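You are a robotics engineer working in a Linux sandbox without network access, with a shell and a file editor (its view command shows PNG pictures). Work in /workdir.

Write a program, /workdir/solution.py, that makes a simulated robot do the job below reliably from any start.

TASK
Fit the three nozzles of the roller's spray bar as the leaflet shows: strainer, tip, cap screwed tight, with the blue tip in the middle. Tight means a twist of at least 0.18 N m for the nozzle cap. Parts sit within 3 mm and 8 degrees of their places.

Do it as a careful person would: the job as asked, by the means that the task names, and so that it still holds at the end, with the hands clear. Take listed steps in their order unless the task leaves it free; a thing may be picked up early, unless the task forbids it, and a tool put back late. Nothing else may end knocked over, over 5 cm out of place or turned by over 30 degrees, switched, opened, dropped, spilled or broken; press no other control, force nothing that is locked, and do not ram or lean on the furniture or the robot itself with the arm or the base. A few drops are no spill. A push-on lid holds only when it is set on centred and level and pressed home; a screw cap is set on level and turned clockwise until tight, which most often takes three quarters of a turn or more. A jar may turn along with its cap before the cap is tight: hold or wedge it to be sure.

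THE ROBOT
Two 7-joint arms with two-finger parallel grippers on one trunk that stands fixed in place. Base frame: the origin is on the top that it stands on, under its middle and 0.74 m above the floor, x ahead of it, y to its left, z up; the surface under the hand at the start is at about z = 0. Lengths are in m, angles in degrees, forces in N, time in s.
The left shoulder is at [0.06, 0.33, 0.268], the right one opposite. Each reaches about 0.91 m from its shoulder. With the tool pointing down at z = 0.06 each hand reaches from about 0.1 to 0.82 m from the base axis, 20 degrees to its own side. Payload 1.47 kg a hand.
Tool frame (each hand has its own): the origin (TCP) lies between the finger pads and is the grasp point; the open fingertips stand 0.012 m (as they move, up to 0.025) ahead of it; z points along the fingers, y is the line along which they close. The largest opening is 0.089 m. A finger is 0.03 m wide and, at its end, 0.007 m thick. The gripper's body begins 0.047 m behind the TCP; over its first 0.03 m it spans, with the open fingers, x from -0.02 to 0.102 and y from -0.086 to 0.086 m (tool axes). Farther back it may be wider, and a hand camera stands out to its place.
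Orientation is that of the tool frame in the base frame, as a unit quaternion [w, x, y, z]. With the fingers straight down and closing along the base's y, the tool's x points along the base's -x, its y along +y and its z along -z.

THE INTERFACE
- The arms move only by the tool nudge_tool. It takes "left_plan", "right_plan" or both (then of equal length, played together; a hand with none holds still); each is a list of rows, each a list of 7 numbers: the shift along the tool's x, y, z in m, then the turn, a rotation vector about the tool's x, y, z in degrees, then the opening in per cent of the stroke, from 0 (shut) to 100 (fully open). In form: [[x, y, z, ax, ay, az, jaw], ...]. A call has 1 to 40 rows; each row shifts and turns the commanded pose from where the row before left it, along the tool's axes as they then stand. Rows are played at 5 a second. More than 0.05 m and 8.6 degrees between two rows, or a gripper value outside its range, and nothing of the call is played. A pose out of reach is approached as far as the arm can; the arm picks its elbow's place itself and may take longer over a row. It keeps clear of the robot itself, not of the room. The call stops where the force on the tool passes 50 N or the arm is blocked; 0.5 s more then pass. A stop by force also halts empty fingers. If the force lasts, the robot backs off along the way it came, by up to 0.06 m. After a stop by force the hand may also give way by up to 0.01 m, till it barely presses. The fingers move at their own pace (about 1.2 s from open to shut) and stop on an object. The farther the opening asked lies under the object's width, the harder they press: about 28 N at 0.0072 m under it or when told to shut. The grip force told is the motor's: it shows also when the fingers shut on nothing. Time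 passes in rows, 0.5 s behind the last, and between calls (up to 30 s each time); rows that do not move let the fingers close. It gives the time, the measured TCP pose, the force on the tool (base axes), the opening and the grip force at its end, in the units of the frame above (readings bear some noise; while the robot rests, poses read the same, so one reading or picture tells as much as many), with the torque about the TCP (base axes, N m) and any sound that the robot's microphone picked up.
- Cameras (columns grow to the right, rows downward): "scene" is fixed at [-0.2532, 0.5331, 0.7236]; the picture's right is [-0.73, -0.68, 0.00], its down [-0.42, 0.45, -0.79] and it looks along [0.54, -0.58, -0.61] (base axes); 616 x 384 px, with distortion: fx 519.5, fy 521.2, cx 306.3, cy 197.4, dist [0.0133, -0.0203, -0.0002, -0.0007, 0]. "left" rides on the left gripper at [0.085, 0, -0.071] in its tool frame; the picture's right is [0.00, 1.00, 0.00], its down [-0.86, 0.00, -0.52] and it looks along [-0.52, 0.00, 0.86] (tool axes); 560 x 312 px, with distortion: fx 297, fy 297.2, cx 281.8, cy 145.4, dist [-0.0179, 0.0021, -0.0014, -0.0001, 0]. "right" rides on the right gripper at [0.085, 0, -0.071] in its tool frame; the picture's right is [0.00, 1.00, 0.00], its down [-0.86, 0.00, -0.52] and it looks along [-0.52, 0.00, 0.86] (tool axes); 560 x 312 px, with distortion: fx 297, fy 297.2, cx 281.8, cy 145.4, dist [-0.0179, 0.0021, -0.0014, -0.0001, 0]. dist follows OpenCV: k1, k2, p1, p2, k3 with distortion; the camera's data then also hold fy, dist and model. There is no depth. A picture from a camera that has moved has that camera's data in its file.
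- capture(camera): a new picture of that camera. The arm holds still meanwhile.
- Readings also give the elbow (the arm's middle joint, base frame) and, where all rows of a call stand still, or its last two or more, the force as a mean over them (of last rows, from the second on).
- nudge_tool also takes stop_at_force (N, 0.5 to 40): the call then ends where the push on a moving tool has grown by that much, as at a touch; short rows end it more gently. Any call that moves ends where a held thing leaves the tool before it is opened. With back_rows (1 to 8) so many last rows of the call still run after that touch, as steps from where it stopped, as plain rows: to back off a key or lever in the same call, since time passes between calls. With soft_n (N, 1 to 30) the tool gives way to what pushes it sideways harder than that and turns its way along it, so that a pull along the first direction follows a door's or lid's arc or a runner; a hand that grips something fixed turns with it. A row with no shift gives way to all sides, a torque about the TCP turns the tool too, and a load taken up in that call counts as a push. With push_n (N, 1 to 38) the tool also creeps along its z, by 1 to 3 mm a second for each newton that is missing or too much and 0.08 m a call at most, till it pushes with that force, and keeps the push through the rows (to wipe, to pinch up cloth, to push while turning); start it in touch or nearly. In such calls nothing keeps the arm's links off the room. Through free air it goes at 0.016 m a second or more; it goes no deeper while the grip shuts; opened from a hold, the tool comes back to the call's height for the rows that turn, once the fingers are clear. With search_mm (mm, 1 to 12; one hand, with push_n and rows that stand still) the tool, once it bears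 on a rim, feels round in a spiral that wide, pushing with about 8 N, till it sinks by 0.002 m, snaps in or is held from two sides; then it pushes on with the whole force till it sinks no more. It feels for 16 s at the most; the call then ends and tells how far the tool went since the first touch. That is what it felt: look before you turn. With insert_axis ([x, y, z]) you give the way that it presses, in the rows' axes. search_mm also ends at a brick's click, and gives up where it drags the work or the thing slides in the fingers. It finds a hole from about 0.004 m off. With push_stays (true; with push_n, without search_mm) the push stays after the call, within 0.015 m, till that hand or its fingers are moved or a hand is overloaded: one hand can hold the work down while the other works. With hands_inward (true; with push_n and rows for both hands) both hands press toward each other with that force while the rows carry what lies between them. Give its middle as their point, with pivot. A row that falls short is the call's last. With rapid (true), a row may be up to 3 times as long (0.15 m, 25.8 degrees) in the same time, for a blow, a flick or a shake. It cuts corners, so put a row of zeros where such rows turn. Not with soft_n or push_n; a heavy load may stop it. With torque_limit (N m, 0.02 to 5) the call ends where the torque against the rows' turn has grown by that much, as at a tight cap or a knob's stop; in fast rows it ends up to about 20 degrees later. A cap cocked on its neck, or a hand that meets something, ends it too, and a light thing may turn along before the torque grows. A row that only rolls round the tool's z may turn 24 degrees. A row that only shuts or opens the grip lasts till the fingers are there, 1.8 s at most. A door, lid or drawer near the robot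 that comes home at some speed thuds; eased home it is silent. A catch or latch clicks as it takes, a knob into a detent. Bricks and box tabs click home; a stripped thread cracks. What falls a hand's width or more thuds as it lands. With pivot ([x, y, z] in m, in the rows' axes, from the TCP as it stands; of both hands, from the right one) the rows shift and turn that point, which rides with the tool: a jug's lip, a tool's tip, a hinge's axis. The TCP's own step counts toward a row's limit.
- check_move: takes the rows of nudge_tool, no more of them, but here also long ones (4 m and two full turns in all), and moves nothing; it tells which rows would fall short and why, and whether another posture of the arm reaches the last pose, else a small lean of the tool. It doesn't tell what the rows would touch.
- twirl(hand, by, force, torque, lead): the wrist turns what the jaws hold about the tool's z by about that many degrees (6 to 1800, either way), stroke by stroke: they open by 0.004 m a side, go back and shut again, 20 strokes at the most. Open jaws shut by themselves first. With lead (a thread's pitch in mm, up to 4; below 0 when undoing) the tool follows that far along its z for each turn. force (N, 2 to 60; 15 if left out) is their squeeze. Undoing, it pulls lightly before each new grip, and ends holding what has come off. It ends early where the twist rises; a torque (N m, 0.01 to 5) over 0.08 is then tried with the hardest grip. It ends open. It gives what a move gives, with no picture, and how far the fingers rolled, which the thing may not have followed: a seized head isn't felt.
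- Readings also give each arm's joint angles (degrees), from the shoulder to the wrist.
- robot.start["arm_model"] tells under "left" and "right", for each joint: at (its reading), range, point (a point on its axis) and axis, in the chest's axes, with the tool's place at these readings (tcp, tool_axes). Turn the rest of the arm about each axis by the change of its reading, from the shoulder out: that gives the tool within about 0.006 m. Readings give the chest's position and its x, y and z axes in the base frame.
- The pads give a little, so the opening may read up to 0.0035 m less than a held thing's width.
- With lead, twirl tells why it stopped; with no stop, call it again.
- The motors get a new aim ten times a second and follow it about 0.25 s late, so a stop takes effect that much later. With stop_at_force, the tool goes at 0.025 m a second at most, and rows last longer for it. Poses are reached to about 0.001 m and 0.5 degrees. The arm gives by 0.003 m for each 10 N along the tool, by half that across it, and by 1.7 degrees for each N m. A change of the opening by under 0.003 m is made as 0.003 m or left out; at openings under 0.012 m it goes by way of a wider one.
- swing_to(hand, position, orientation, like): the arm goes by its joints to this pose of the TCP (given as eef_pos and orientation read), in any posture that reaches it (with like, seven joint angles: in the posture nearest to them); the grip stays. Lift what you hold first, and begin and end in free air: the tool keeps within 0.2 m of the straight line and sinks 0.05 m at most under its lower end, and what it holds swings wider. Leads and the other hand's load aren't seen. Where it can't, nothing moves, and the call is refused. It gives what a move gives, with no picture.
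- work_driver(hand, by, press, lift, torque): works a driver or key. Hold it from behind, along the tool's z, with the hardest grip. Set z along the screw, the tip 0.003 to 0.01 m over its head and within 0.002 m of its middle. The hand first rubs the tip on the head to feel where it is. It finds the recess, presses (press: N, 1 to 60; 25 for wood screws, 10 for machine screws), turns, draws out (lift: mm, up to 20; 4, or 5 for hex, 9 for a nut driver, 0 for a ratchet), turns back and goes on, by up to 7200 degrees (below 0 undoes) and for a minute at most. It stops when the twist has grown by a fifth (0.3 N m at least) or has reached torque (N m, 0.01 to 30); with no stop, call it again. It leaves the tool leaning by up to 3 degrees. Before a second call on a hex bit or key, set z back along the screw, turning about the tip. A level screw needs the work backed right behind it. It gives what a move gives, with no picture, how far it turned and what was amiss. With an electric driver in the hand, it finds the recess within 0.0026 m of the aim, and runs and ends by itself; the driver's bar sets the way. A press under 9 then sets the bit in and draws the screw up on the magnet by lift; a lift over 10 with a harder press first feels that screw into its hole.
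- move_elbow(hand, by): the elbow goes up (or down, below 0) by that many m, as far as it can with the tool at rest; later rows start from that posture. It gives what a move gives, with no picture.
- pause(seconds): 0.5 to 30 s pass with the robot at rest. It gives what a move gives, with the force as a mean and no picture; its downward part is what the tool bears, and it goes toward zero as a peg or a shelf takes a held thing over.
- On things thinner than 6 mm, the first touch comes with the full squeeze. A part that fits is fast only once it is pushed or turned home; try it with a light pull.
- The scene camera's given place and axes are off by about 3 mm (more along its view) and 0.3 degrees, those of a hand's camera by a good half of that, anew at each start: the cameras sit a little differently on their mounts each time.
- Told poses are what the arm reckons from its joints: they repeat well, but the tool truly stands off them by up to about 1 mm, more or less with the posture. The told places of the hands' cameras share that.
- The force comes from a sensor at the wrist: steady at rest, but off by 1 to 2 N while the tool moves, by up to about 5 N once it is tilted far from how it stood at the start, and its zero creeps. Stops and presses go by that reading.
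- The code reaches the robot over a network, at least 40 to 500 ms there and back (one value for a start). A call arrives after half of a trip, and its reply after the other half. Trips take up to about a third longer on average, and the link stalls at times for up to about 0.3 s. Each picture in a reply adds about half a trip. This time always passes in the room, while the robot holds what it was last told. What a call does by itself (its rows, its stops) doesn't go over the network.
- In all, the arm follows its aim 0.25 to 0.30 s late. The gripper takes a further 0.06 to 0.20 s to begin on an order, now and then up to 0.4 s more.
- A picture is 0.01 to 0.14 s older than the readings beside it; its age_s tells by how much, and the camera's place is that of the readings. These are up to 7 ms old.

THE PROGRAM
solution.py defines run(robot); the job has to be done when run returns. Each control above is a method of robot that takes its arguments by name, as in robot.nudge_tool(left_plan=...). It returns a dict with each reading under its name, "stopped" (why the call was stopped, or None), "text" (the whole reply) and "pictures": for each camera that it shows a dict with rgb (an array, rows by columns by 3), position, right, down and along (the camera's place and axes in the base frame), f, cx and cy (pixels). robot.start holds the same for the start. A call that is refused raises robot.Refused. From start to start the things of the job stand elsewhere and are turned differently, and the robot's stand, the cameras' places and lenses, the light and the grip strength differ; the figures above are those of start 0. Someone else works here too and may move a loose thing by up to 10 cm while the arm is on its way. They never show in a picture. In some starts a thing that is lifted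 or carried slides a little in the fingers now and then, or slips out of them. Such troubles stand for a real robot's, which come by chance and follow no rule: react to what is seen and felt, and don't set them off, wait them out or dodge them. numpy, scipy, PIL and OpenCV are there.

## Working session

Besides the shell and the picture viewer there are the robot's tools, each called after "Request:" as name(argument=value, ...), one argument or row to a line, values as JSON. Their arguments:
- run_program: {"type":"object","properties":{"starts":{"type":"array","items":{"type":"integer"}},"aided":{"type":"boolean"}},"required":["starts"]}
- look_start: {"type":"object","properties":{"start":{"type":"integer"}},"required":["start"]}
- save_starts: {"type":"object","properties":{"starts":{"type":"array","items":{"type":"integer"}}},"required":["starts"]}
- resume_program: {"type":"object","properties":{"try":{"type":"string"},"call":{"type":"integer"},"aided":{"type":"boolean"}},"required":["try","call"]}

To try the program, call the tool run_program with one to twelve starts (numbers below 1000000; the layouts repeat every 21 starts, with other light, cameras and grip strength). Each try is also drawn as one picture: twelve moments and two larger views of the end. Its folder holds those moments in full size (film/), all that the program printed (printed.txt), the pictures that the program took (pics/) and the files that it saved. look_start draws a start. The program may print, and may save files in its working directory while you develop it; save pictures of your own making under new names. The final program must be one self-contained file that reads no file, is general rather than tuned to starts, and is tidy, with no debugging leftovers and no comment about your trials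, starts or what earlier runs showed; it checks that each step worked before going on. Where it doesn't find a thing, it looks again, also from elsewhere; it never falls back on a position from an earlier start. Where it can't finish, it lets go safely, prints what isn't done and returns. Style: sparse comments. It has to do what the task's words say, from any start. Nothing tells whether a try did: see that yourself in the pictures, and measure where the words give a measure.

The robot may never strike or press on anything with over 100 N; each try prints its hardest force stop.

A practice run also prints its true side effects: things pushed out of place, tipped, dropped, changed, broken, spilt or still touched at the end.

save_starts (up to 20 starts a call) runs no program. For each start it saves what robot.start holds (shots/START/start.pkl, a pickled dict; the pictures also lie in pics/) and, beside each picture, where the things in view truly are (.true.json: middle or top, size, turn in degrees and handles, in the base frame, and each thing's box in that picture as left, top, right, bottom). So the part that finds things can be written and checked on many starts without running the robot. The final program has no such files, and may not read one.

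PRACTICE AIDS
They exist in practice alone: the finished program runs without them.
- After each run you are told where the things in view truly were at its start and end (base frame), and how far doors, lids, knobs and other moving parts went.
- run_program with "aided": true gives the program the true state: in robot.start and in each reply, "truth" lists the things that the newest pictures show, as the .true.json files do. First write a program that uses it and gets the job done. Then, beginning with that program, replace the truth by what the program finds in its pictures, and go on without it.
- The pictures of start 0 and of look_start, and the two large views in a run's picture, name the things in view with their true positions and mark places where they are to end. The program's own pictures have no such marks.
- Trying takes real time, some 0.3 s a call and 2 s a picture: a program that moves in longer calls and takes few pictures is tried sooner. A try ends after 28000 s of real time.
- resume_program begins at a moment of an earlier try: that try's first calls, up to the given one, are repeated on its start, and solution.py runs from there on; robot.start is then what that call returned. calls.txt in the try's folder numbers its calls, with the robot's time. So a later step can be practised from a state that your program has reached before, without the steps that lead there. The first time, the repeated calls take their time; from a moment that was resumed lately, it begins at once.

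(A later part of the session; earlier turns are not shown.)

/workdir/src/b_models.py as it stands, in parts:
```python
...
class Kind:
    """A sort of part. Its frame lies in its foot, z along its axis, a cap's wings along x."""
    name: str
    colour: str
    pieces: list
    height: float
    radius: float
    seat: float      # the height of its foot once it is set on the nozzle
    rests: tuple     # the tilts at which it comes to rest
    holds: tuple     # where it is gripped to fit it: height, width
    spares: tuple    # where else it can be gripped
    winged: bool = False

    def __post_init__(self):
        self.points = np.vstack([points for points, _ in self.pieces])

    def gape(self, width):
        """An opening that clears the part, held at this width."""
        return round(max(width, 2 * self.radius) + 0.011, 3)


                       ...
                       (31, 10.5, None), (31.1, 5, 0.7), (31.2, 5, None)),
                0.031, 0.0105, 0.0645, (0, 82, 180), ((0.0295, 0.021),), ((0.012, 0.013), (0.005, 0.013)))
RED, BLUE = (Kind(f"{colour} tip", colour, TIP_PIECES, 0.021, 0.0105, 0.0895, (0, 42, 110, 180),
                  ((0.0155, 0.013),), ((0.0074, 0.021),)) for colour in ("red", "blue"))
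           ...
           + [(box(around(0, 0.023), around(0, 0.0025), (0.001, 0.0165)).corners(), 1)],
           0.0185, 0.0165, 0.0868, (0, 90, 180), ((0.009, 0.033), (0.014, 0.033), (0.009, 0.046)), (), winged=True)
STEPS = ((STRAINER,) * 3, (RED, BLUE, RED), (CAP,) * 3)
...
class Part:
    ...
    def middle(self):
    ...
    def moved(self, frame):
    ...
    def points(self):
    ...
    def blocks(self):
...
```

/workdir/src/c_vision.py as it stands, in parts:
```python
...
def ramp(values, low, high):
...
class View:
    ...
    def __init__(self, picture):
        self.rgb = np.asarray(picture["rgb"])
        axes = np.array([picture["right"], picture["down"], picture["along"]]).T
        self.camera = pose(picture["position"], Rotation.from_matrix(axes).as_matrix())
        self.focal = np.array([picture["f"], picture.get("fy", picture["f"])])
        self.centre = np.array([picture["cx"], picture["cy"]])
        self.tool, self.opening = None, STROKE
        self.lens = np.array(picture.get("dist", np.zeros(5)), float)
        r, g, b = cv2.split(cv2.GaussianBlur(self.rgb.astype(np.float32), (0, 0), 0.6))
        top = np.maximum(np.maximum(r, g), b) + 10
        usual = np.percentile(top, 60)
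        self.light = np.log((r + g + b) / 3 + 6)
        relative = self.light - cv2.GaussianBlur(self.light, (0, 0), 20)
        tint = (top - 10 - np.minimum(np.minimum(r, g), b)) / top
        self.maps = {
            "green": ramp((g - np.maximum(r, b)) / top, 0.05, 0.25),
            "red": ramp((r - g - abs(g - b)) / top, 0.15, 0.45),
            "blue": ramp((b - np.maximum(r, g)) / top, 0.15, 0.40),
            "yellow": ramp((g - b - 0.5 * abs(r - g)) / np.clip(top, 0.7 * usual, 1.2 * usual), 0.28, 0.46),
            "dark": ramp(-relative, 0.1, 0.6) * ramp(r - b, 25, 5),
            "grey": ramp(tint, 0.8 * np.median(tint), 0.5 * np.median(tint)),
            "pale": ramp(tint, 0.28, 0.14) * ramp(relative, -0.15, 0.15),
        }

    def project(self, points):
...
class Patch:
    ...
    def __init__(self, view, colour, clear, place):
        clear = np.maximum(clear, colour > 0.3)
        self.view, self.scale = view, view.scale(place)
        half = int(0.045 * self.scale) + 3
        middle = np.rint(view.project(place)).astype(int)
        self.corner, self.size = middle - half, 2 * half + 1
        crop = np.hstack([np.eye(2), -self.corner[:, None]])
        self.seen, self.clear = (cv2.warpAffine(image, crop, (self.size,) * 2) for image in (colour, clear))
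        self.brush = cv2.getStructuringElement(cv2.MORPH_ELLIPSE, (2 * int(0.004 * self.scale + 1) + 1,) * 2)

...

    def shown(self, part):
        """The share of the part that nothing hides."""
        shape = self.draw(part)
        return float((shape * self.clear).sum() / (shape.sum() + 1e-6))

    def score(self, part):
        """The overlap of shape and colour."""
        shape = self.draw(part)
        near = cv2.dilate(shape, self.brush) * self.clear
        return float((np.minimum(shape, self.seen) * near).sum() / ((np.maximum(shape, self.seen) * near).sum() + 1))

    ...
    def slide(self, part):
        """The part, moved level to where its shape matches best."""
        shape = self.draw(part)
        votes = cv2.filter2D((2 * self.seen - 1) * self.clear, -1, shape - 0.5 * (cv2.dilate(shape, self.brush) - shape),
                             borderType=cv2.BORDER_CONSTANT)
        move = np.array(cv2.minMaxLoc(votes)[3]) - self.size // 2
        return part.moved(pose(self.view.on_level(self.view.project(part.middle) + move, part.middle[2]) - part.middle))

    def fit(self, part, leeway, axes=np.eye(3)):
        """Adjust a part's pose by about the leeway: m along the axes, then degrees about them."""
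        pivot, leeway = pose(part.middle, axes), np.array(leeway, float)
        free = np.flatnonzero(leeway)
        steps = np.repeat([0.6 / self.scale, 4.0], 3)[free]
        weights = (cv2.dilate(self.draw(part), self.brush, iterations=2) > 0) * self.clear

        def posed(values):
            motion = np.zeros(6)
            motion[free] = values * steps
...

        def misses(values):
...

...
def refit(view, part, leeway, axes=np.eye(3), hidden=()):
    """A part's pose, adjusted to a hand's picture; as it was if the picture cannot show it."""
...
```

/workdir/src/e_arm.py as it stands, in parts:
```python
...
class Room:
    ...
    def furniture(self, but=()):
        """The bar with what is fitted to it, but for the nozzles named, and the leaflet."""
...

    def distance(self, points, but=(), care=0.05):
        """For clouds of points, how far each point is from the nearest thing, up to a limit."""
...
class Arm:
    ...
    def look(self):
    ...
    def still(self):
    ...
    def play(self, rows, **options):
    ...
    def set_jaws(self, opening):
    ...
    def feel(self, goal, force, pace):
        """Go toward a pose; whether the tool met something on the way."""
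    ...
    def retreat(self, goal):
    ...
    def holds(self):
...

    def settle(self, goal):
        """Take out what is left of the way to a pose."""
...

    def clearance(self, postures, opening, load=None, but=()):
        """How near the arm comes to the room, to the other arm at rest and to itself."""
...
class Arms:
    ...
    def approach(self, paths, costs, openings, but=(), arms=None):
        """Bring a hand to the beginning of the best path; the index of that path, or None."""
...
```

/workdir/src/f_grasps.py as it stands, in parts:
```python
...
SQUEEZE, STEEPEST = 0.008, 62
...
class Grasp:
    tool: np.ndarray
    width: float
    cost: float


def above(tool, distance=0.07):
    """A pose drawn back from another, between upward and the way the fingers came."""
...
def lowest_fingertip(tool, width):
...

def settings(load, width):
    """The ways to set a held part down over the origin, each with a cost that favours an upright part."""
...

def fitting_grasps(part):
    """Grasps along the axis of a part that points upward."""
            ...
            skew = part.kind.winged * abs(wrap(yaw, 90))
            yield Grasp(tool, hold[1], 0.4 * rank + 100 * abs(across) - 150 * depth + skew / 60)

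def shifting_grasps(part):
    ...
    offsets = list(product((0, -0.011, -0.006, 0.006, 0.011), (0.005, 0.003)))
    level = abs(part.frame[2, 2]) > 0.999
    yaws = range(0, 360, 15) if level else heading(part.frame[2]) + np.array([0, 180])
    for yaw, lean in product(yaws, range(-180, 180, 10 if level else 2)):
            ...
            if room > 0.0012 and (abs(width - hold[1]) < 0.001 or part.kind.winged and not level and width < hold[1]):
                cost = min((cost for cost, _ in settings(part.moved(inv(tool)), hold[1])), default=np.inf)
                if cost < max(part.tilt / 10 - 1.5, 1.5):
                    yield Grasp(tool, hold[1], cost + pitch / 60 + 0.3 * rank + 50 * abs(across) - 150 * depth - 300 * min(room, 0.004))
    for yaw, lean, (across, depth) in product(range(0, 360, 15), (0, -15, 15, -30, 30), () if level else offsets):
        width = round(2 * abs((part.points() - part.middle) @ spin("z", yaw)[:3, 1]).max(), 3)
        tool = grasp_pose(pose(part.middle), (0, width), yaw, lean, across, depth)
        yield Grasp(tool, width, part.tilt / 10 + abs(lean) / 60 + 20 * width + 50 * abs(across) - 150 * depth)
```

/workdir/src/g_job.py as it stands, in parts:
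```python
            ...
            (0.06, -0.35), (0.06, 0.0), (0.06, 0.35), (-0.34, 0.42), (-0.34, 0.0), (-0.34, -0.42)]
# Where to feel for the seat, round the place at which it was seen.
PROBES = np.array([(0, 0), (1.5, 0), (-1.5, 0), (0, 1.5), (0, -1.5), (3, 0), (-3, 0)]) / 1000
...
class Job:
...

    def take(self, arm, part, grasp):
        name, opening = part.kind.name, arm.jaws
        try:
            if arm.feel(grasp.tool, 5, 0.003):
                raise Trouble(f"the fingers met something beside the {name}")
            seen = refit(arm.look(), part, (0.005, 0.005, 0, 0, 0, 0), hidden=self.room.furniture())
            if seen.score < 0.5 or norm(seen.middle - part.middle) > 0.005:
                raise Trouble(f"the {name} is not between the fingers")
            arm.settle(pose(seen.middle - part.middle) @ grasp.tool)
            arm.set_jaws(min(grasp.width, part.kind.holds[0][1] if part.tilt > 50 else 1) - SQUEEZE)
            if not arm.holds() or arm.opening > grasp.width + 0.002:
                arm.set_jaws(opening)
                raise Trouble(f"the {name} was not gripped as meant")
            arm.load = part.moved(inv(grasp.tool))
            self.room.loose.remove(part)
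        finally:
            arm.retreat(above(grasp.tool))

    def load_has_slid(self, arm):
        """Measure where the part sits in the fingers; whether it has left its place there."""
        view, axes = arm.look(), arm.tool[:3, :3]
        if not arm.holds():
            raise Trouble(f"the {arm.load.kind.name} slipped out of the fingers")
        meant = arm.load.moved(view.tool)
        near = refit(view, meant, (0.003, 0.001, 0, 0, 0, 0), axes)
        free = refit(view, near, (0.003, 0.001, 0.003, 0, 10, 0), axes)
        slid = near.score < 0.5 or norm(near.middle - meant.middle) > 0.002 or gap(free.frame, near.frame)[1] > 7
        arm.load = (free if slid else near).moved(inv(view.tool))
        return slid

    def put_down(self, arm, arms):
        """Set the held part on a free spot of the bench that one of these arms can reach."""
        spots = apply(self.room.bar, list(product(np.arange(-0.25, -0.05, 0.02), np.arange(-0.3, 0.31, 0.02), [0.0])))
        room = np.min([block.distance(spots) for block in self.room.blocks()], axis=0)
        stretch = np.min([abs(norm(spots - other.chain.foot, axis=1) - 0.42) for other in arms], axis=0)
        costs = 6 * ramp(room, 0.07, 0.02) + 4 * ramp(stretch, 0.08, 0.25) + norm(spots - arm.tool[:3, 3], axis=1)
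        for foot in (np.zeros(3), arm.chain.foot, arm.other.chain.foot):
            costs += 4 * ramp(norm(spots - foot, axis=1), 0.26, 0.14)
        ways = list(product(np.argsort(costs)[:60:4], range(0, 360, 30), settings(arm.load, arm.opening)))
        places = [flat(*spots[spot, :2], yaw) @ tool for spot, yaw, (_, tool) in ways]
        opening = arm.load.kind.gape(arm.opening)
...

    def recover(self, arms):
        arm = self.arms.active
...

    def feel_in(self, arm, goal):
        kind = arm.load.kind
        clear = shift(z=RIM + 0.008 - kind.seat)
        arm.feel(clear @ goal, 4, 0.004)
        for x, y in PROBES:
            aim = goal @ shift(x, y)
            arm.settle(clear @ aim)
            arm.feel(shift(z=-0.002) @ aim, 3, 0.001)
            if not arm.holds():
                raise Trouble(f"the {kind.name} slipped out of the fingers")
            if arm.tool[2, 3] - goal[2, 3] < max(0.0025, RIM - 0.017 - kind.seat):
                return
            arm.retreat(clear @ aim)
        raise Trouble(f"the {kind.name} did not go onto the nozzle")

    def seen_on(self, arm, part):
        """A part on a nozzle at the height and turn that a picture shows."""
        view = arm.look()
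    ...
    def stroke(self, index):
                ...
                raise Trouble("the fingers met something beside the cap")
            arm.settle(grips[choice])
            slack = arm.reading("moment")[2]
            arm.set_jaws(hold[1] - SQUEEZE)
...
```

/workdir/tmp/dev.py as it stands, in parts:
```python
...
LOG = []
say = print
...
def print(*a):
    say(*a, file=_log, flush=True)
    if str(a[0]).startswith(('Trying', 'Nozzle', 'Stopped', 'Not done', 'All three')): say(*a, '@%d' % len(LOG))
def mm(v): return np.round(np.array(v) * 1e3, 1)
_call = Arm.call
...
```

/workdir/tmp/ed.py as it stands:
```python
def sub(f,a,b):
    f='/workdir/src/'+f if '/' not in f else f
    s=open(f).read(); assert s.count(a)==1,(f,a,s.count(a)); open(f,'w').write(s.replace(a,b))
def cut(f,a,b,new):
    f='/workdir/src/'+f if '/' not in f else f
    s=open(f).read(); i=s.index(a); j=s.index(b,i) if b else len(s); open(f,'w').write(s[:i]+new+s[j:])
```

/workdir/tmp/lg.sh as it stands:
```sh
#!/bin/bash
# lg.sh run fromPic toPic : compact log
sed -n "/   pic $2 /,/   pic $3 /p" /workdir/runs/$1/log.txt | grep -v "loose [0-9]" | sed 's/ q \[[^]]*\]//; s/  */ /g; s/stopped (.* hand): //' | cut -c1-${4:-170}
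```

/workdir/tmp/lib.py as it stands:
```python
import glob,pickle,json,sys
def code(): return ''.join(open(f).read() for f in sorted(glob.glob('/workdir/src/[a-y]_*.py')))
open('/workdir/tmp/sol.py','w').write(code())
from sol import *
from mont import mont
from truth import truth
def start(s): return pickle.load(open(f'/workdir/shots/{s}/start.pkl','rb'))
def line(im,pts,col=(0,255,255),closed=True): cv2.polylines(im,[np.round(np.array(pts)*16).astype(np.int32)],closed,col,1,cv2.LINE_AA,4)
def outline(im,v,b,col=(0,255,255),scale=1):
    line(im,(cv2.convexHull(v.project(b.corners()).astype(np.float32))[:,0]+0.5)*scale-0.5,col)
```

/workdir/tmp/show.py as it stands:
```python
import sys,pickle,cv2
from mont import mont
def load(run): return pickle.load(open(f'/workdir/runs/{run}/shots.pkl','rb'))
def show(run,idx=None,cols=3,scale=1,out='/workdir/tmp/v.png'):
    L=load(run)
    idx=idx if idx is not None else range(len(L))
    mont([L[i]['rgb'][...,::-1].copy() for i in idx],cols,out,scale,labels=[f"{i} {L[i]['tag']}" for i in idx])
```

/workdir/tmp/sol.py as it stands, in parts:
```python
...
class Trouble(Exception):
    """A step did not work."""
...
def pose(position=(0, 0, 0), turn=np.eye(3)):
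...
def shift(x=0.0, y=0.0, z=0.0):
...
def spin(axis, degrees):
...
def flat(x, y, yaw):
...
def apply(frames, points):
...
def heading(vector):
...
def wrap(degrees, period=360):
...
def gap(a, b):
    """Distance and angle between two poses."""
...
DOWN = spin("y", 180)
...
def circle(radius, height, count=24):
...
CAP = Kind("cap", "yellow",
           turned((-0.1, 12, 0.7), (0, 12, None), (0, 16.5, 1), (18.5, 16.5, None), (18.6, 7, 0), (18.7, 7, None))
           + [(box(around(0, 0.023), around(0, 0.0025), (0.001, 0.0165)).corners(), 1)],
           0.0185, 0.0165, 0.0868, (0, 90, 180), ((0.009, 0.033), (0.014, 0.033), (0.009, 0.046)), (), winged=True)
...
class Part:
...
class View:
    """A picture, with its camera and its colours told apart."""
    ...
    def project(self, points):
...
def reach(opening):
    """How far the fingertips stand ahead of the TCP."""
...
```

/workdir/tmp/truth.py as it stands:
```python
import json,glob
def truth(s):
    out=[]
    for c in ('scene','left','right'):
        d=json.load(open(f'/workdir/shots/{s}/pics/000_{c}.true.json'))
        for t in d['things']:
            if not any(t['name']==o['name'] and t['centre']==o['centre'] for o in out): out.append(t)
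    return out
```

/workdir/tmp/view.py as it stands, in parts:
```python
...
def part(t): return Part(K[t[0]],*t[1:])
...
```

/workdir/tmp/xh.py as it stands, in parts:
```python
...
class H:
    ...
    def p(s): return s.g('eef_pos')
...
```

Request:
resume_program(
  try="020_start0",
  call=143,
  aided=true,
)

```text
start 0: the program ran to its end; ended at 301 s after 31 calls; force stops 0; side effects: spray strainer is still touched; picture: runs/021_start0/film.png
truly, at the start (base frame, m): nozzle strainer middle [0.256, 0.1, 0.016], turned -150.0 degrees; red spray tip middle [0.071, -0.175, 0.011], turned -18.0 degrees; nozzle strainer middle [0.222, -0.09, 0.016], turned -124.0 degrees; blue spray tip middle [0.231, 0.029, 0.011], turned 2.0 degrees; nozzle strainer middle [0.099, 0.126, 0.016], turned -104.0 degrees; red spray tip middle [0.378, -0.306, 0.011], turned -60.0 degrees; nozzle cap middle [0.383, 0.049, 0.009], turned -75.0 degrees; nozzle cap middle [0.289, -0.013, 0.009], turned 100.0 degrees; nozzle cap middle [0.158, -0.085, 0.009], turned 57.0 degrees; spray bar leaflet middle [0.551, 0.056, 0.133], turned -93.0 degrees; hose clips box middle [0.665, 0.47, 0.045], turned -84.0 degrees
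truly, at the end (base frame, m): nozzle strainer middle [0.33, 0.0, 0.08], turned -163.0 degrees; red spray tip middle [0.071, -0.175, 0.011], turned -18.0 degrees; nozzle strainer middle [0.33, -0.115, 0.08], turned -139.0 degrees; blue spray tip middle [0.231, 0.029, 0.011], turned 2.0 degrees; nozzle strainer middle [0.337, 0.109, 0.128], turned -150.0 degrees; red spray tip middle [0.378, -0.306, 0.011], turned -60.0 degrees; nozzle cap middle [0.383, 0.049, 0.009], turned -75.0 degrees; nozzle cap middle [0.289, -0.013, 0.009], turned 100.0 degrees; nozzle cap middle [0.158, -0.085, 0.009], turned 57.0 degrees; spray bar leaflet middle [0.551, 0.056, 0.133], turned -93.0 degrees
ce the first touch: [-0.0009, -0.0016, -0.0239]', 'stopped in row 2 (right hand): it sank and bears again, or is held from two sides; the commanded pose is now the measured one']
    truth nozzle strainer [330. 115.  83.] in tool [ 0.33  0.03 33.9 ] tilt 2 yaw -149.0
up 257.6 [329.9 115.2 161. ] yaw 150.3 F [-0.2 -0.5 -0.2] M [0.07 0.   0.  ] w 20.9 
    truth nozzle strainer [330. 115. 127.] in tool [-0.45 -0.33 34.  ] tilt 2 yaw -149.0
pre 260.0 [328.1 117.  144. ] yaw 150.3 F [-0.2 -0.6  0. ] M [0.09 0.   0.  ] w 20.9 
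search 265.9 [329.2 114.5 117.4] yaw 150.3 F [ 0.3 -0.5  0.9] M [0.12 0.03 0.01] w 20.9 stopped in row 2 (right hand): it sank and bears again, or is held from two sides; the commanded pose is now the measured one
['the right tool went since the first touch: [0.001, -0.0029, -0.0241]', 'stopped in row 2 (right hand): it sank and bears again, or is held from two sides; the commanded pose is now the measured one']
    truth nozzle strainer [330. 115.  84.] in tool [-0.55  0.17 33.41] tilt 2 yaw -149.0
up 267.8 [329.6 114.2 159.2] yaw 150.3 F [-0.1 -0.4 -0.1] M [ 0.06  0.02 -0.01] w 20.9 
    truth nozzle strainer [330. 115. 126.] in tool [-0.1   0.32 33.21] tilt 2 yaw -149.0
pre 270.5 [329.8 118.6 143.4] yaw 150.3 F [ 0.  -0.5  0. ] M [0.08 0.03 0.  ] w 20.9 
search 277.4 [327.2 119.7 131.4] yaw 150.1 F [ 0.3 -0.3  0.9] M [ 0.11  0.03 -0.02] w 20.9 stopped in row 2 (right hand): it sank and bears again, or is held from two sides; the commanded pose is now the measured one
['the right tool went since the first touch: [-0.0034, 0.0003, -0.0099]', 'stopped in row 2 (right hand): it sank and bears again, or is held from two sides; the commanded pose is now the measured one']
    truth nozzle strainer [329. 117.  99.] in tool [-2.99 -1.49 32.39] tilt 13 yaw -150.0
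up 278.9 [326.9 119.8 160.2] yaw 150.1 F [-0.2 -0.6 -0.2] M [ 0.1  -0.01  0.01] w 20.9 
    truth nozzle strainer [329. 117. 128.] in tool [-3.3  -1.43 32.19] tilt 12 yaw -150.0
pre 281.4 [333.4 112.7 143.6] yaw 150.2 F [-0.2 -0.5 -0.1] M [ 0.08 -0.01  0.01] w 20.9 
search 298.9 [338.7 113.6 137.4] yaw 150.2 F [-0.5  1.6  4.2] M [0.17 0.06 0.  ] w 20.9 
['the right tool went since the first touch: [0.0053, 0.0006, -0.0027]']
    truth nozzle strainer [337. 110. 109.] in tool [-0.44 -4.23 28.36] tilt 15 yaw -150.0
up 300.3 [338.6 111.9 156.9] yaw 150.2 F [-0.1 -0.2  0.1] M [0.04 0.02 0.01] w 20.9 
    truth nozzle strainer [337. 109. 128.] in tool [ 0.02 -3.27 28.9 ] tilt 16 yaw -150.0
```

```bash
cd /workdir; head -14 runs/021_start0/printed.txt | cut -c1-170
```

```text
    truth nozzle strainer [328. 117. 148.] in tool [-0.66  0.11 33.8 ] tilt 0 yaw -149.0
pre 239.2 [329.4 115.7 143. ] yaw 150.3 F [-0.1 -0.3  0.1] M [0.07 0.   0.  ] w 20.9 
search 246.1 [329.5 114.2 117.2] yaw 150.2 F [0.2 0.5 0.7] M [0.1  0.01 0.01] w 20.9 stopped in row 2 (right hand): it sank and bears again, or is held from two sides; th
['the right tool went since the first touch: [-0.0002, -0.0016, -0.0001]', 'stopped in row 2 (right hand): it sank and bears again, or is held from two sides; the command
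    truth nozzle strainer [330. 115.  83.] in tool [-0.13  0.33 34.21] tilt 1 yaw -149.0
up 247.9 [329.7 114.3 160.3] yaw 150.2 F [-0.1 -0.5  0. ] M [0.08 0.02 0.  ] w 20.9 
    truth nozzle strainer [330. 115. 126.] in tool [-0.    0.14 34.31] tilt 2 yaw -149.0
pre 250.6 [331.4 116.1 143.7] yaw 150.2 F [-0.2 -0.5  0.1] M [0.07 0.   0.01] w 20.9 
search 255.7 [330.4 114.5 116.9] yaw 150.3 F [ 0.  -0.2  0.7] M [ 0.09 -0.01  0.  ] w 20.9 stopped in row 2 (right hand): it sank and bears again, or is held from two sid
['the right tool went since the first touch: [-0.0009, -0.0016, -0.0239]', 'stopped in row 2 (right hand): it sank and bears again, or is held from two sides; the command
    truth nozzle strainer [330. 115.  83.] in tool [ 0.33  0.03 33.9 ] tilt 2 yaw -149.0
up 257.6 [329.9 115.2 161. ] yaw 150.3 F [-0.2 -0.5 -0.2] M [0.07 0.   0.  ] w 20.9 
    truth nozzle strainer [330. 115. 127.] in tool [-0.45 -0.33 34.  ] tilt 2 yaw -149.0
pre 260.0 [328.1 117.  144. ] yaw 150.3 F [-0.2 -0.6  0. ] M [0.09 0.   0.  ] w 20.9 
```

```bash
cd /workdir/tmp; python view.py 020_start0 64 64m 69 39 39m 44; python - <<'EOF'
from lib import *
from show import load
L=load('020_start0'); c=L[64]; v=View(c); p=c['load']; part=Part(CAP,c['tool']@p[1])
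for z,r in ((0.0185,0.012),(0.008,0.0165)):
    pts=apply(part.frame,circle(r,z,8)); px=np.rint(v.project(pts)).astype(int); print([tuple(v.rgb[y,x]) for x,y in px])
EOF
```

```text
[(np.uint8(220), np.uint8(216), np.uint8(183)), (np.uint8(199), np.uint8(201), np.uint8(182)), (np.uint8(167), np.uint8(168), np.uint8(146)), (np.uint8(178), np.uint8(169), np.uint8(125)), (np.uint8(190), np.uint8(176), np.uint8(113)), (np.uint8(182), np.uint8(167), np.uint8(106)), (np.uint8(174), np.uint8(164), np.uint8(119)), (np.uint8(198), np.uint8(189), np.uint8(151))]
[(np.uint8(84), np.uint8(62), np.uint8(10)), (np.uint8(179), np.uint8(179), np.uint8(156)), (np.uint8(28), np.uint8(21), np.uint8(3)), (np.uint8(106), np.uint8(84), np.uint8(30)), (np.uint8(170), np.uint8(132), np.uint8(25)), (np.uint8(112), np.uint8(88), np.uint8(33)), (np.uint8(41), np.uint8(34), np.uint8(13)), (np.uint8(175), np.uint8(167), np.uint8(124))]
```

View /workdir/tmp/v.png

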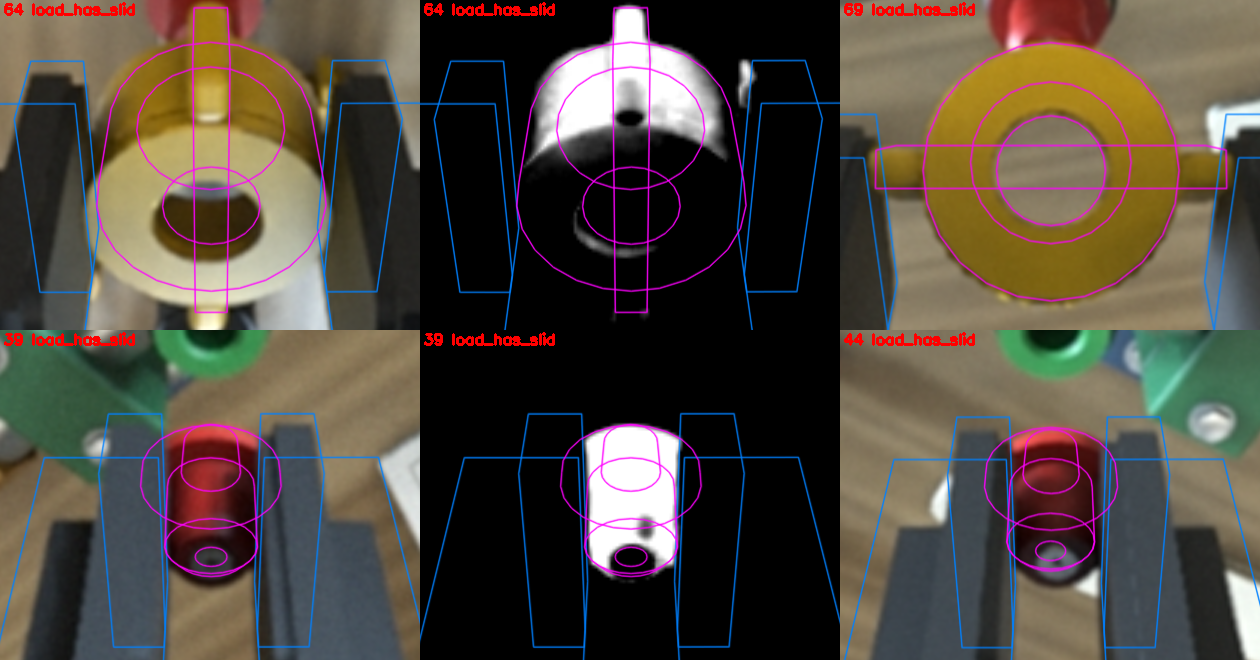

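```bash
cd /workdir; tmp/lg.sh 020_start0 61 70 175 | grep -v "nudge 1 \[" | head -70
```

```text
 pic 61 look_from call 368
 + pic 61 cap [157.5 -85.4 9.3] tilt 0 yaw 58 sc 0.88 | err(tool) [ 0.6 -0.4 0.1] tilt 0 yaw 57.0 det 1173
 > pick cap fitting_grasps 
 c370 587.0 l swing [157.5 -85. 99.5] yaw -122.5 w 43.6 F [-0.1 -0.7 0.3] Mz -0.01 
 pic 62 pick call 372
 + pic 62 cap [157.5 -84.7 9.3] tilt 0 yaw 57 sc 0.86 | err(tool) [-0. 0.6 -0.3] tilt 0 yaw 57.0 det 1441
 c373 589.8 l swing [157.8 -85.1 99.6] yaw -122.5 w 43.6 F [-0.1 -0.6 0.6] Mz -0.01 
 > take left cap 
 c374 595.3 l nudge 24 5 [157.9 -84.5 29.4] yaw -123.2 w 43.6 F [-0.3 -0.7 0.6] Mz -0.01 
 pic 63 take call 376
 refit cap [157.7 -85.3 9.3] tilt 0 yaw 57 sc 0.82 | err(tool) [ 0.4 0.1 -0.4] tilt 0 yaw 57.0 moved [ 0.4 -0.5 -0. ] 0.0
 c381 602.8 l nudge 5 [157.3 -85.2 99.6] yaw -123.2 w 32.8 F [ 0. -0.8 0.6] Mz -0.01 
 > set_on left 0
 c382 604.0 l swing [157.3 -84.6 159.4] yaw -123.3 w 32.8 F [-0.1 0. 0.2] Mz -0.01 
 c383 605.2 l swing [ 329.2 -115. 161.1] yaw -90.0 w 32.8 F [-0.2 -0.5 0.5] Mz -0.02 
 pic 64 load_has_slid call 385
 refit cap [ 328.7 -115.2 141.5] tilt 0 yaw 90 sc 0.29 | err(tool) [ 0.2 1.3 -0.5] tilt 0 yaw 90.0 moved [0. 0.4 0. ] 0.0
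 refit cap [ 328.6 -106.2 129.7] tilt 5 yaw 90 sc 0.34 | err(tool) [-8.8 1.4 11.3] tilt 0 yaw 90.0 moved [-9. 0. 11.7] 5.0
Trying again: the cap slid in the fingers.
 > put_down left 
 c386 608.7 l swing [235.7 55. 141.6] yaw -119.9 w 32.8 F [-0.2 -0.6 0.2] Mz -0.01 
 c387 609.8 l swing [236.3 54.7 81.8] yaw -119.9 w 32.8 F [-0.3 -0.7 0.5] Mz -0.01 
 pic 65 load_has_slid call 389
 refit cap [239.8 60.6 49.8] tilt 0 yaw 60 sc 0.82 | err(tool) [-9.6 0.5 11.4] tilt 5 yaw 60.0 moved [-0.8 -0.5 0. ] 0.0
 refit cap [237.5 57.1 55.2] tilt 1 yaw 60 sc 0.87 | err(tool) [-5. 0.7 6.4] tilt 5 yaw 60.0 moved [ 4.6 0.2 -5. ] 0.9
 c390 613.9 l nudge 10 3 [236.7 54.9 53.4] yaw -119.9 w 32.8 F [ 0. -0.7 0.5] Mz -0.01 
 c391 618.5 l nudge 20 2 [237.4 55.8 37.1] yaw -119.9 w 32.8 F [-0.1 -0.9 0.2] Mz -0.02 
 c393 621.5 l nudge 5 [236.4 54.7 102.6] yaw -120.2 w 44.0 F [-0.1 -0.8 0.4] Mz -0.02 
 > find cap 0
 c395 624.3 l swing [236.5 54.6 162.5] yaw -120.2 w 88.9 F [-0.3 -0.7 0.5] Mz -0.02 
 c396 626.7 l swing [345.5 -13.1 148.9] yaw -179.9 w 88.9 F [ 0.3 -1.4 1.7] Mz -0.15 
 pic 66 look_from call 398
 + pic 66 cap [288.5 -13.4 9.3] tilt 0 yaw 99 sc 0.84 | err(tool) [ 0.6 -0.4 0.1] tilt 0 yaw 100.0 det 1124
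 > pick cap fitting_grasps 
 c400 631.5 l swing [345.7 -13.3 209.5] yaw -179.8 w 56.8 F [ 0.2 -1.3 1.5] Mz -0.14 
 c401 636.5 l swing [284.4 -13.9 158. ] yaw 9.3 w 56.8 F [-0.3 -0.2 0.1] Mz -0.02 
 c402 637.6 l swing [284.4 -13.9 97.6] yaw 9.2 w 56.8 F [-0.2 -0.2 0.2] Mz -0.01 
 pic 67 pick call 404
 c405 640.5 l swing [280.5 -14.7 97.7] yaw 9.2 w 56.8 F [ 0. -0.7 0.5] Mz -0.01 
 > take left cap 
 c406 645.9 l nudge 24 5 [280.8 -14.6 28.3] yaw 9.8 w 56.8 F [ 0.4 -0.6 0.2] Mz -0.01 
 pic 68 take call 408
 refit cap [288.5 -13.4 9.3] tilt 0 yaw 99 sc 0.84 | err(tool) [-0.6 0.3 -0.3] tilt 0 yaw 100.0 moved [0. 0. 0.] 0.0
 c412 652.4 l nudge 5 [280.7 -14.2 97.6] yaw 9.2 w 46.0 F [-0.3 0. 0.3] Mz -0.02 
 > set_on left 0
 c413 653.5 l swing [280.4 -14. 158.2] yaw 9.2 w 46.0 F [-0.1 -0.3 0.3] Mz -0.02 
 c414 655.0 l swing [ 321.5 -113.5 159.1] yaw -15.3 w 46.0 F [-0.2 -0.4 0.3] Mz -0.02 
 pic 69 load_has_slid call 416
 refit cap [ 330.9 -115.7 140.8] tilt 0 yaw 75 sc 0.57 | err(tool) [ 1. 0.4 -1.8] tilt 48 yaw 75.0 moved [1.8 0. 0. ] 0.0
 refit cap [ 326.5 -114.5 133.7] tilt 36 yaw 75 sc 0.91 | err(tool) [-3.5 0.4 5.3] tilt 48 yaw 75.0 moved [-4.6 -0. 7.2] 36.1
Trying again: the cap slid in the fingers.
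 > put_down left 
Trying again: there is no room to set the cap down.
 > put_down left 
Trying again: there is no room to set the cap down.
 > put_down left 
Trying again: there is no room to set the cap down.
 > put_down left 
Trying again: there is no room to set the cap down.
 > put_down left 
Trying again: there is no room to set the cap down.
 > put_down left 
Trying again: there is no room to set the cap down.
 > put_down left 
Trying again: there is no room to set the cap down.
 > put_down left 
Trying again: there is no room to set the cap down.
 > put_down left 
Trying again: there is no room to set the cap down.
 > put_down left 
```

```bash
cd /workdir; cat > tmp/e1.py <<'EOF'
from ed import *
sub('b_models.py','((0.009, 0.033), (0.014, 0.033), (0.009, 0.046)), (), winged=True)','((0.009, 0.033), (0.014, 0.033)), ((0.009, 0.046),), winged=True)')
# glare
sub('c_vision.py','''            "pale": ramp(tint, 0.28, 0.14) * ramp(relative, -0.15, 0.15),
''','''            "pale": ramp(tint, 0.28, 0.14) * ramp(relative, -0.15, 0.15),
            "glare": ramp(top / usual, 1.1, 1.25) * ramp(tint, 0.5, 0.4),
''')
sub('c_vision.py','''        self.seen, self.clear = (cv2.warpAffine(image, crop, (self.size,) * 2) for image in (colour, clear))
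''','''        self.seen, self.clear, self.glare = (cv2.warpAffine(image, crop, (self.size,) * 2)
                                             for image in (colour, clear, view.maps["glare"] * (1 - colour)))
''')
sub('c_vision.py','''        near = cv2.dilate(shape, self.brush) * self.clear
''','''        near = cv2.dilate(shape, self.brush) * self.telling(part)
''')
sub('c_vision.py','''    def shown(self, part):''','''    def telling(self, part):
        """How much each pixel counts; glare may whiten the broad top of a cap."""
        return self.clear * (1 - 0.85 * self.glare) if part.kind is CAP else self.clear

    def shown(self, part):''')
sub('c_vision.py','cv2.filter2D((2 * self.seen - 1) * self.clear,','cv2.filter2D((2 * self.seen - 1) * self.telling(part),')
sub('c_vision.py','iterations=2) > 0) * self.clear','iterations=2) > 0) * self.telling(part)')
cut('e_arm.py','    def settle(self, goal):','    def clearance(','')
sub('e_arm.py','''    def distance(self, points, but=(), care=0.05):''','''    def way_out(self, part):
        """The step away from the bar after which a part can be lifted past it."""
        away = self.bar[:3, 0] * np.sign(apply(inv(self.bar), [part.middle])[0, 0])
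        trail = np.vstack([part.points() + (0, 0, z) for z in np.arange(0.005, 0.09, 0.005)])
        for step in np.arange(0, 0.04, 0.003):
            if min(block.distance(trail + step * away).min() for block in self.furniture()) > 0.004:
                break
        return pose(step * away)

    def distance(self, points, but=(), care=0.05):''')
cut('f_grasps.py','def settings(load, width):','def fitting_grasps','''def resting_pitches(load):
    """The pitches of the tool at which a held part stands as it would at rest."""
    x, _, z = load.frame[:3, 2]
    for tilt, sign in product(load.kind.rests, (-1, 1)):
        cosine = np.cos(np.radians(tilt)) / max(np.hypot(x, z), 1e-6)
        pitch = wrap(sign * np.degrees(np.arccos(np.clip(cosine, -1, 1))) - heading((-z, -x)))
        if abs(cosine) < 1.005 and abs(pitch) <= STEEPEST and (sign > 0 or tilt % 180):
            yield pitch


def setting(load, width, pitch):
    """A cost that favours an upright part, and the tool's pose to set a held part down over the origin."""
    tool = DOWN @ spin("y", pitch)
    part = load.moved(tool)
    tool = shift(*-part.middle[:2], -part.points()[:, 2].min()) @ tool
    room = lowest_fingertip(tool, width)
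    rest = min(part.kind.rests, key=lambda rest: abs(rest - part.tilt))
    cost = rest / 10 + abs(rest - part.tilt) / 5 + abs(pitch) / 60 - 300 * min(room, 0.004) + 6 * (room < 0.001)
    return cost, shift(z=max(0.001 - room, 0)) @ tool


''')
sub('f_grasps.py','''                cost = min((cost for cost, _ in settings(part.moved(inv(tool)), hold[1])), default=np.inf)
''','''                load = part.moved(inv(tool))
                cost = min((setting(load, hold[1], rest)[0] for rest in resting_pitches(load)), default=np.inf)
''')
cut('g_job.py','# Where to feel for the seat','TIGHT =','')
cut('g_job.py','    def take(self, arm, part, grasp):','    def recover(','''    def take(self, arm, part, grasp):
        name, opening, aside = part.kind.name, arm.jaws, np.eye(4)
        try:
            if arm.feel(grasp.tool, 5, 0.003):
                raise Trouble(f"the fingers met something beside the {name}")
            miss = (inv(arm.tool) @ grasp.tool)[:3, 3] * (1, 0, 1)
            arm.set_jaws(grasp.narrowest - SQUEEZE)
            if not arm.holds() or arm.opening > grasp.width + 0.002:
                arm.set_jaws(opening)
                raise Trouble(f"the {name} was not gripped as meant")
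            arm.load = part.moved(pose(miss) @ inv(grasp.tool))
            self.room.loose.remove(part)
            aside = self.room.way_out(part)
            if aside[:3, 3].any():
                arm.feel(shift(z=0.003) @ aside @ grasp.tool, 4, 0.002)
        finally:
            arm.retreat(aside @ above(grasp.tool))

    def load_has_slid(self, arm):
        """Measure where the part sits in the fingers; whether it has left its place there."""
        view, axes = arm.look(), arm.tool[:3, :3]
        if not arm.holds():
            raise Trouble(f"the {arm.load.kind.name} slipped out of the fingers")
        meant = arm.load.moved(view.tool)
        near = refit(view, meant, (0.003, 0.001, 0, 0, 0, 0), axes)
        leaning = refit(view, near, (0.003, 0.001, 0, 0, 20, 0), axes)
        tilted = leaning.score > near.score + 0.08 and gap(leaning.frame, near.frame)[1] > 7
        slid = tilted or near.score < 0.5 or norm(near.middle - meant.middle) > 0.0025
        seen = leaning if tilted else near if slid else meant.moved(pose((near.middle - meant.middle) / 3))
        arm.load = seen.moved(inv(view.tool))
        return slid

    def put_down(self, arm, arms):
        """Set the held part on a free spot of the bench that one of these arms can reach."""
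        self.load_has_slid(arm)
        spots = apply(self.room.bar, list(product(np.arange(-0.25, -0.05, 0.02), np.arange(-0.3, 0.31, 0.02), [0.0])))
        room = np.min([block.distance(spots) for block in self.room.blocks()], axis=0)
        stretch = np.min([abs(norm(spots - other.chain.foot, axis=1) - 0.42) for other in arms], axis=0)
        costs = 6 * ramp(room, 0.07, 0.02) + 4 * ramp(stretch, 0.08, 0.25) + norm(spots - arm.tool[:3, 3], axis=1)
        for foot in (np.zeros(3), arm.chain.foot, arm.other.chain.foot):
            costs += 4 * ramp(norm(spots - foot, axis=1), 0.26, 0.14)
        pitches = [*resting_pitches(arm.load), *range(-45, 46, 15)]
        settings = sorted((setting(arm.load, arm.opening, pitch) for pitch in pitches), key=lambda setting: setting[0])
        ways = list(product(np.argsort(costs)[:60:4], range(0, 360, 30), settings[:3]))
        places = [flat(*spots[spot, :2], yaw) @ tool for spot, yaw, (_, tool) in ways]
        opening = arm.load.kind.gape(arm.opening)
        choice = self.arms.approach([[shift(z=0.045) @ place, shift(z=0.002) @ place] for place in places],
                                    [costs[spot] + cost for spot, _, (cost, _) in ways], opening, arms=[arm])
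        if choice is None:
            raise Trouble(f"there is no room to set the {arm.load.kind.name} down")
        try:
            for height, force, pace in ((0.018, 3, 0.003), (-0.008, 2, 0.0008)):
                if arm.feel(shift(z=height) @ places[choice], force, pace):
                    break
            self.room.loose.append(arm.load.moved(arm.tool))
            arm.load = None
            arm.set_jaws(opening)
        finally:
            arm.retreat(above(places[choice]))

''')
cut('g_job.py','    def feel_in(self, arm, goal):','    def seen_on(','''    def feel_in(self, arm, goal):
        """Lower the held part onto its nozzle, feeling for the opening."""
        kind = arm.load.kind
        entry = shift(z=kind.entry - kind.seat) @ goal
        for _ in range(3):
            arm.feel(entry, 3, 0.002)
            arm.play(arm.still() * 2, push_n=6, search_mm=3)
            if not arm.holds():
                raise Trouble(f"the {kind.name} slipped out of the fingers")
            if arm.tool[2, 3] - goal[2, 3] < kind.play:
                return
            arm.retreat(shift(z=0.02) @ entry)
            if self.load_has_slid(arm):
                break
        raise Trouble(f"the {kind.name} did not go onto the nozzle")

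''')
sub('g_job.py','''            arm.settle(grips[choice])
''','')
sub('b_models.py','''    seat: float      # the height of its foot once it is set on the nozzle
''','''    entry: float     # the height of its foot just before it can touch the nozzle
    seat: float      # the height of its foot once it is set on
    play: float      # how far over its seat it may be let go
''')
sub('b_models.py','0.031, 0.0105, 0.0645, (0, 82','0.031, 0.0105, 0.094, 0.0645, 0.012, (0, 82')
sub('b_models.py','0.021, 0.0105, 0.0895, (0, 42','0.021, 0.0105, 0.0975, 0.0895, 0.003, (0, 42')
sub('b_models.py','0.0185, 0.0165, 0.0868, (0, 90','0.0185, 0.0165, 0.098, 0.0868, 0.0025, (0, 90')
sub('f_grasps.py','''    width: float
    cost: float
''','''    width: float
    cost: float
    narrowest: float  # the least width that the part may offer as it settles between the pads
''')
sub('f_grasps.py','150 * depth + skew / 60)','150 * depth + skew / 60, hold[1])')
sub('f_grasps.py','''                    yield Grasp(tool, hold[1], cost + pitch / 60 + 0.3 * rank + 50 * abs(across) - 150 * depth - 300 * min(room, 0.004))
''','''                    cost += pitch / 60 + 0.3 * rank + 50 * abs(across) - 150 * depth - 300 * min(room, 0.004)
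                    yield Grasp(tool, hold[1], cost, hold[1] if part.tilt < 50 else min(hold[1], slimmest))
''')
sub('f_grasps.py','''50 * abs(across) - 150 * depth)
''','''50 * abs(across) - 150 * depth, slimmest)
''')
sub('f_grasps.py','''    level = abs(part.frame[2, 2]) > 0.999
''','''    level, slimmest = abs(part.frame[2, 2]) > 0.999, min(width for _, width in part.kind.holds + part.kind.spares)
''')
sub('/workdir/tmp/dev.py',"""    if str(a[0]).startswith(('Trying', 'Nozzle', 'Stopped', 'Not done', 'All three')): say(*a, '@%d' % len(LOG))
""","""    if str(a[0]).startswith(('Trying', 'Nozzle', 'Stopped', 'Not done', 'All three')) and (a, len(LOG)) not in SAID and len(SAID) < 14:
        SAID.add((a, len(LOG))); say(*a, '@%d' % len(LOG))
SAID = set()
""")
EOF
cd tmp && python e1.py && cd .. && tmp/build.sh && cat tmp/lib.py tmp/t14.py && cd tmp && time python t14.py 020_start0 019_start0 2>&1 | tail -20; ls ../runs
```

```text
1421 solution.py
import glob,pickle,json,sys
def code(): return ''.join(open(f).read() for f in sorted(glob.glob('/workdir/src/[a-y]_*.py')))
open('/workdir/tmp/sol.py','w').write(code())
from sol import *
from mont import mont
from truth import truth
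def start(s): return pickle.load(open(f'/workdir/shots/{s}/start.pkl','rb'))
def line(im,pts,col=(0,255,255),closed=True): cv2.polylines(im,[np.round(np.array(pts)*16).astype(np.int32)],closed,col,1,cv2.LINE_AA,4)
def outline(im,v,b,col=(0,255,255),scale=1):
    line(im,(cv2.convexHull(v.project(b.corners()).astype(np.float32))[:,0]+0.5)*scale-0.5,col)
from view import *
import collections
KINDS={'nozzle strainer':STRAINER,'red spray tip':RED,'blue spray tip':BLUE,'nozzle cap':CAP}
st=collections.defaultdict(list)
for run in sys.argv[1:]:
    L=load(run); fin=L[0].get('final')
    for k,c in enumerate(L[:26] if run.startswith('019') else L):
        if c['tag'] not in('look_from','pick') or (fin and k>6): continue
        room=Room(*(fin or (c['bar'],c['leaflet']))); room.fitted=[[part(t) for t in f] for f in c['fitted']]
        T=[t for t in (c['truth'] if isinstance(c['truth'],list) else c['truth']['things']) if t['name'] in KINDS]
        room.note(view(c))
        for p in room.loose:
            e=[norm(p.middle-t['centre']) if KINDS[t['name']] is p.kind else 9 for t in T]+[9]; i=int(np.argmin(e))
            ok=e[i]<0.005 and abs(p.tilt-T[i]['tilt'])<8
            st[p.kind.name].append((p.score,ok))
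            if not ok: print(run,k,p.kind.name,'err %.0f tilt %.0f/%s sc %.2f det %.0f'%(e[i]*1e3,p.tilt,T[i]['tilt'] if e[i]<9 else '-',p.score,p.detail))
for k,v in st.items(): v=np.array(v); print(k,len(v),int((1-v[:,1]).sum()),np.percentile(v[:,0],(5,25,50)).round(2))
020_start0 7 strainer err 40 tilt 82/0 sc 0.85 det 242
020_start0 9 strainer err 43 tilt 82/0 sc 0.80 det 377
020_start0 10 cap err 9 tilt 90/0 sc 0.58 det 575
020_start0 13 strainer err 40 tilt 82/0 sc 0.86 det 214
020_start0 15 strainer err 42 tilt 82/0 sc 0.79 det 375
019_start0 7 strainer err 39 tilt 82/0 sc 0.86 det 283
019_start0 9 strainer err 44 tilt 82/0 sc 0.79 det 374
019_start0 13 strainer err 41 tilt 82/0 sc 0.86 det 241
019_start0 15 strainer err 42 tilt 82/0 sc 0.78 det 376
019_start0 21 strainer err 52 tilt 82/0 sc 0.82 det 216
019_start0 24 strainer err 52 tilt 82/0 sc 0.82 det 215
strainer 81 10 [0.76 0.79 0.81]
red tip 34 0 [0.82 0.87 0.89]
cap 90 1 [0.75 0.81 0.85]
blue tip 35 0 [0.67 0.74 0.84]
002_start1
004_start0
005_start0
006_start0
007_start0
008_start0
009_start0
010_start0
011_start0
012_start0
013_start0
014_start0
015_start0
016_start0
017_start1
017_start12
017_start13
017_start14
017_start15
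017_start18
017_start19
017_start6
017_start7
017_start8
018_start0
019_start0
020_start0
021_start0
real	0m34.393s
user	0m34.444s
sys	0m0.260s
```

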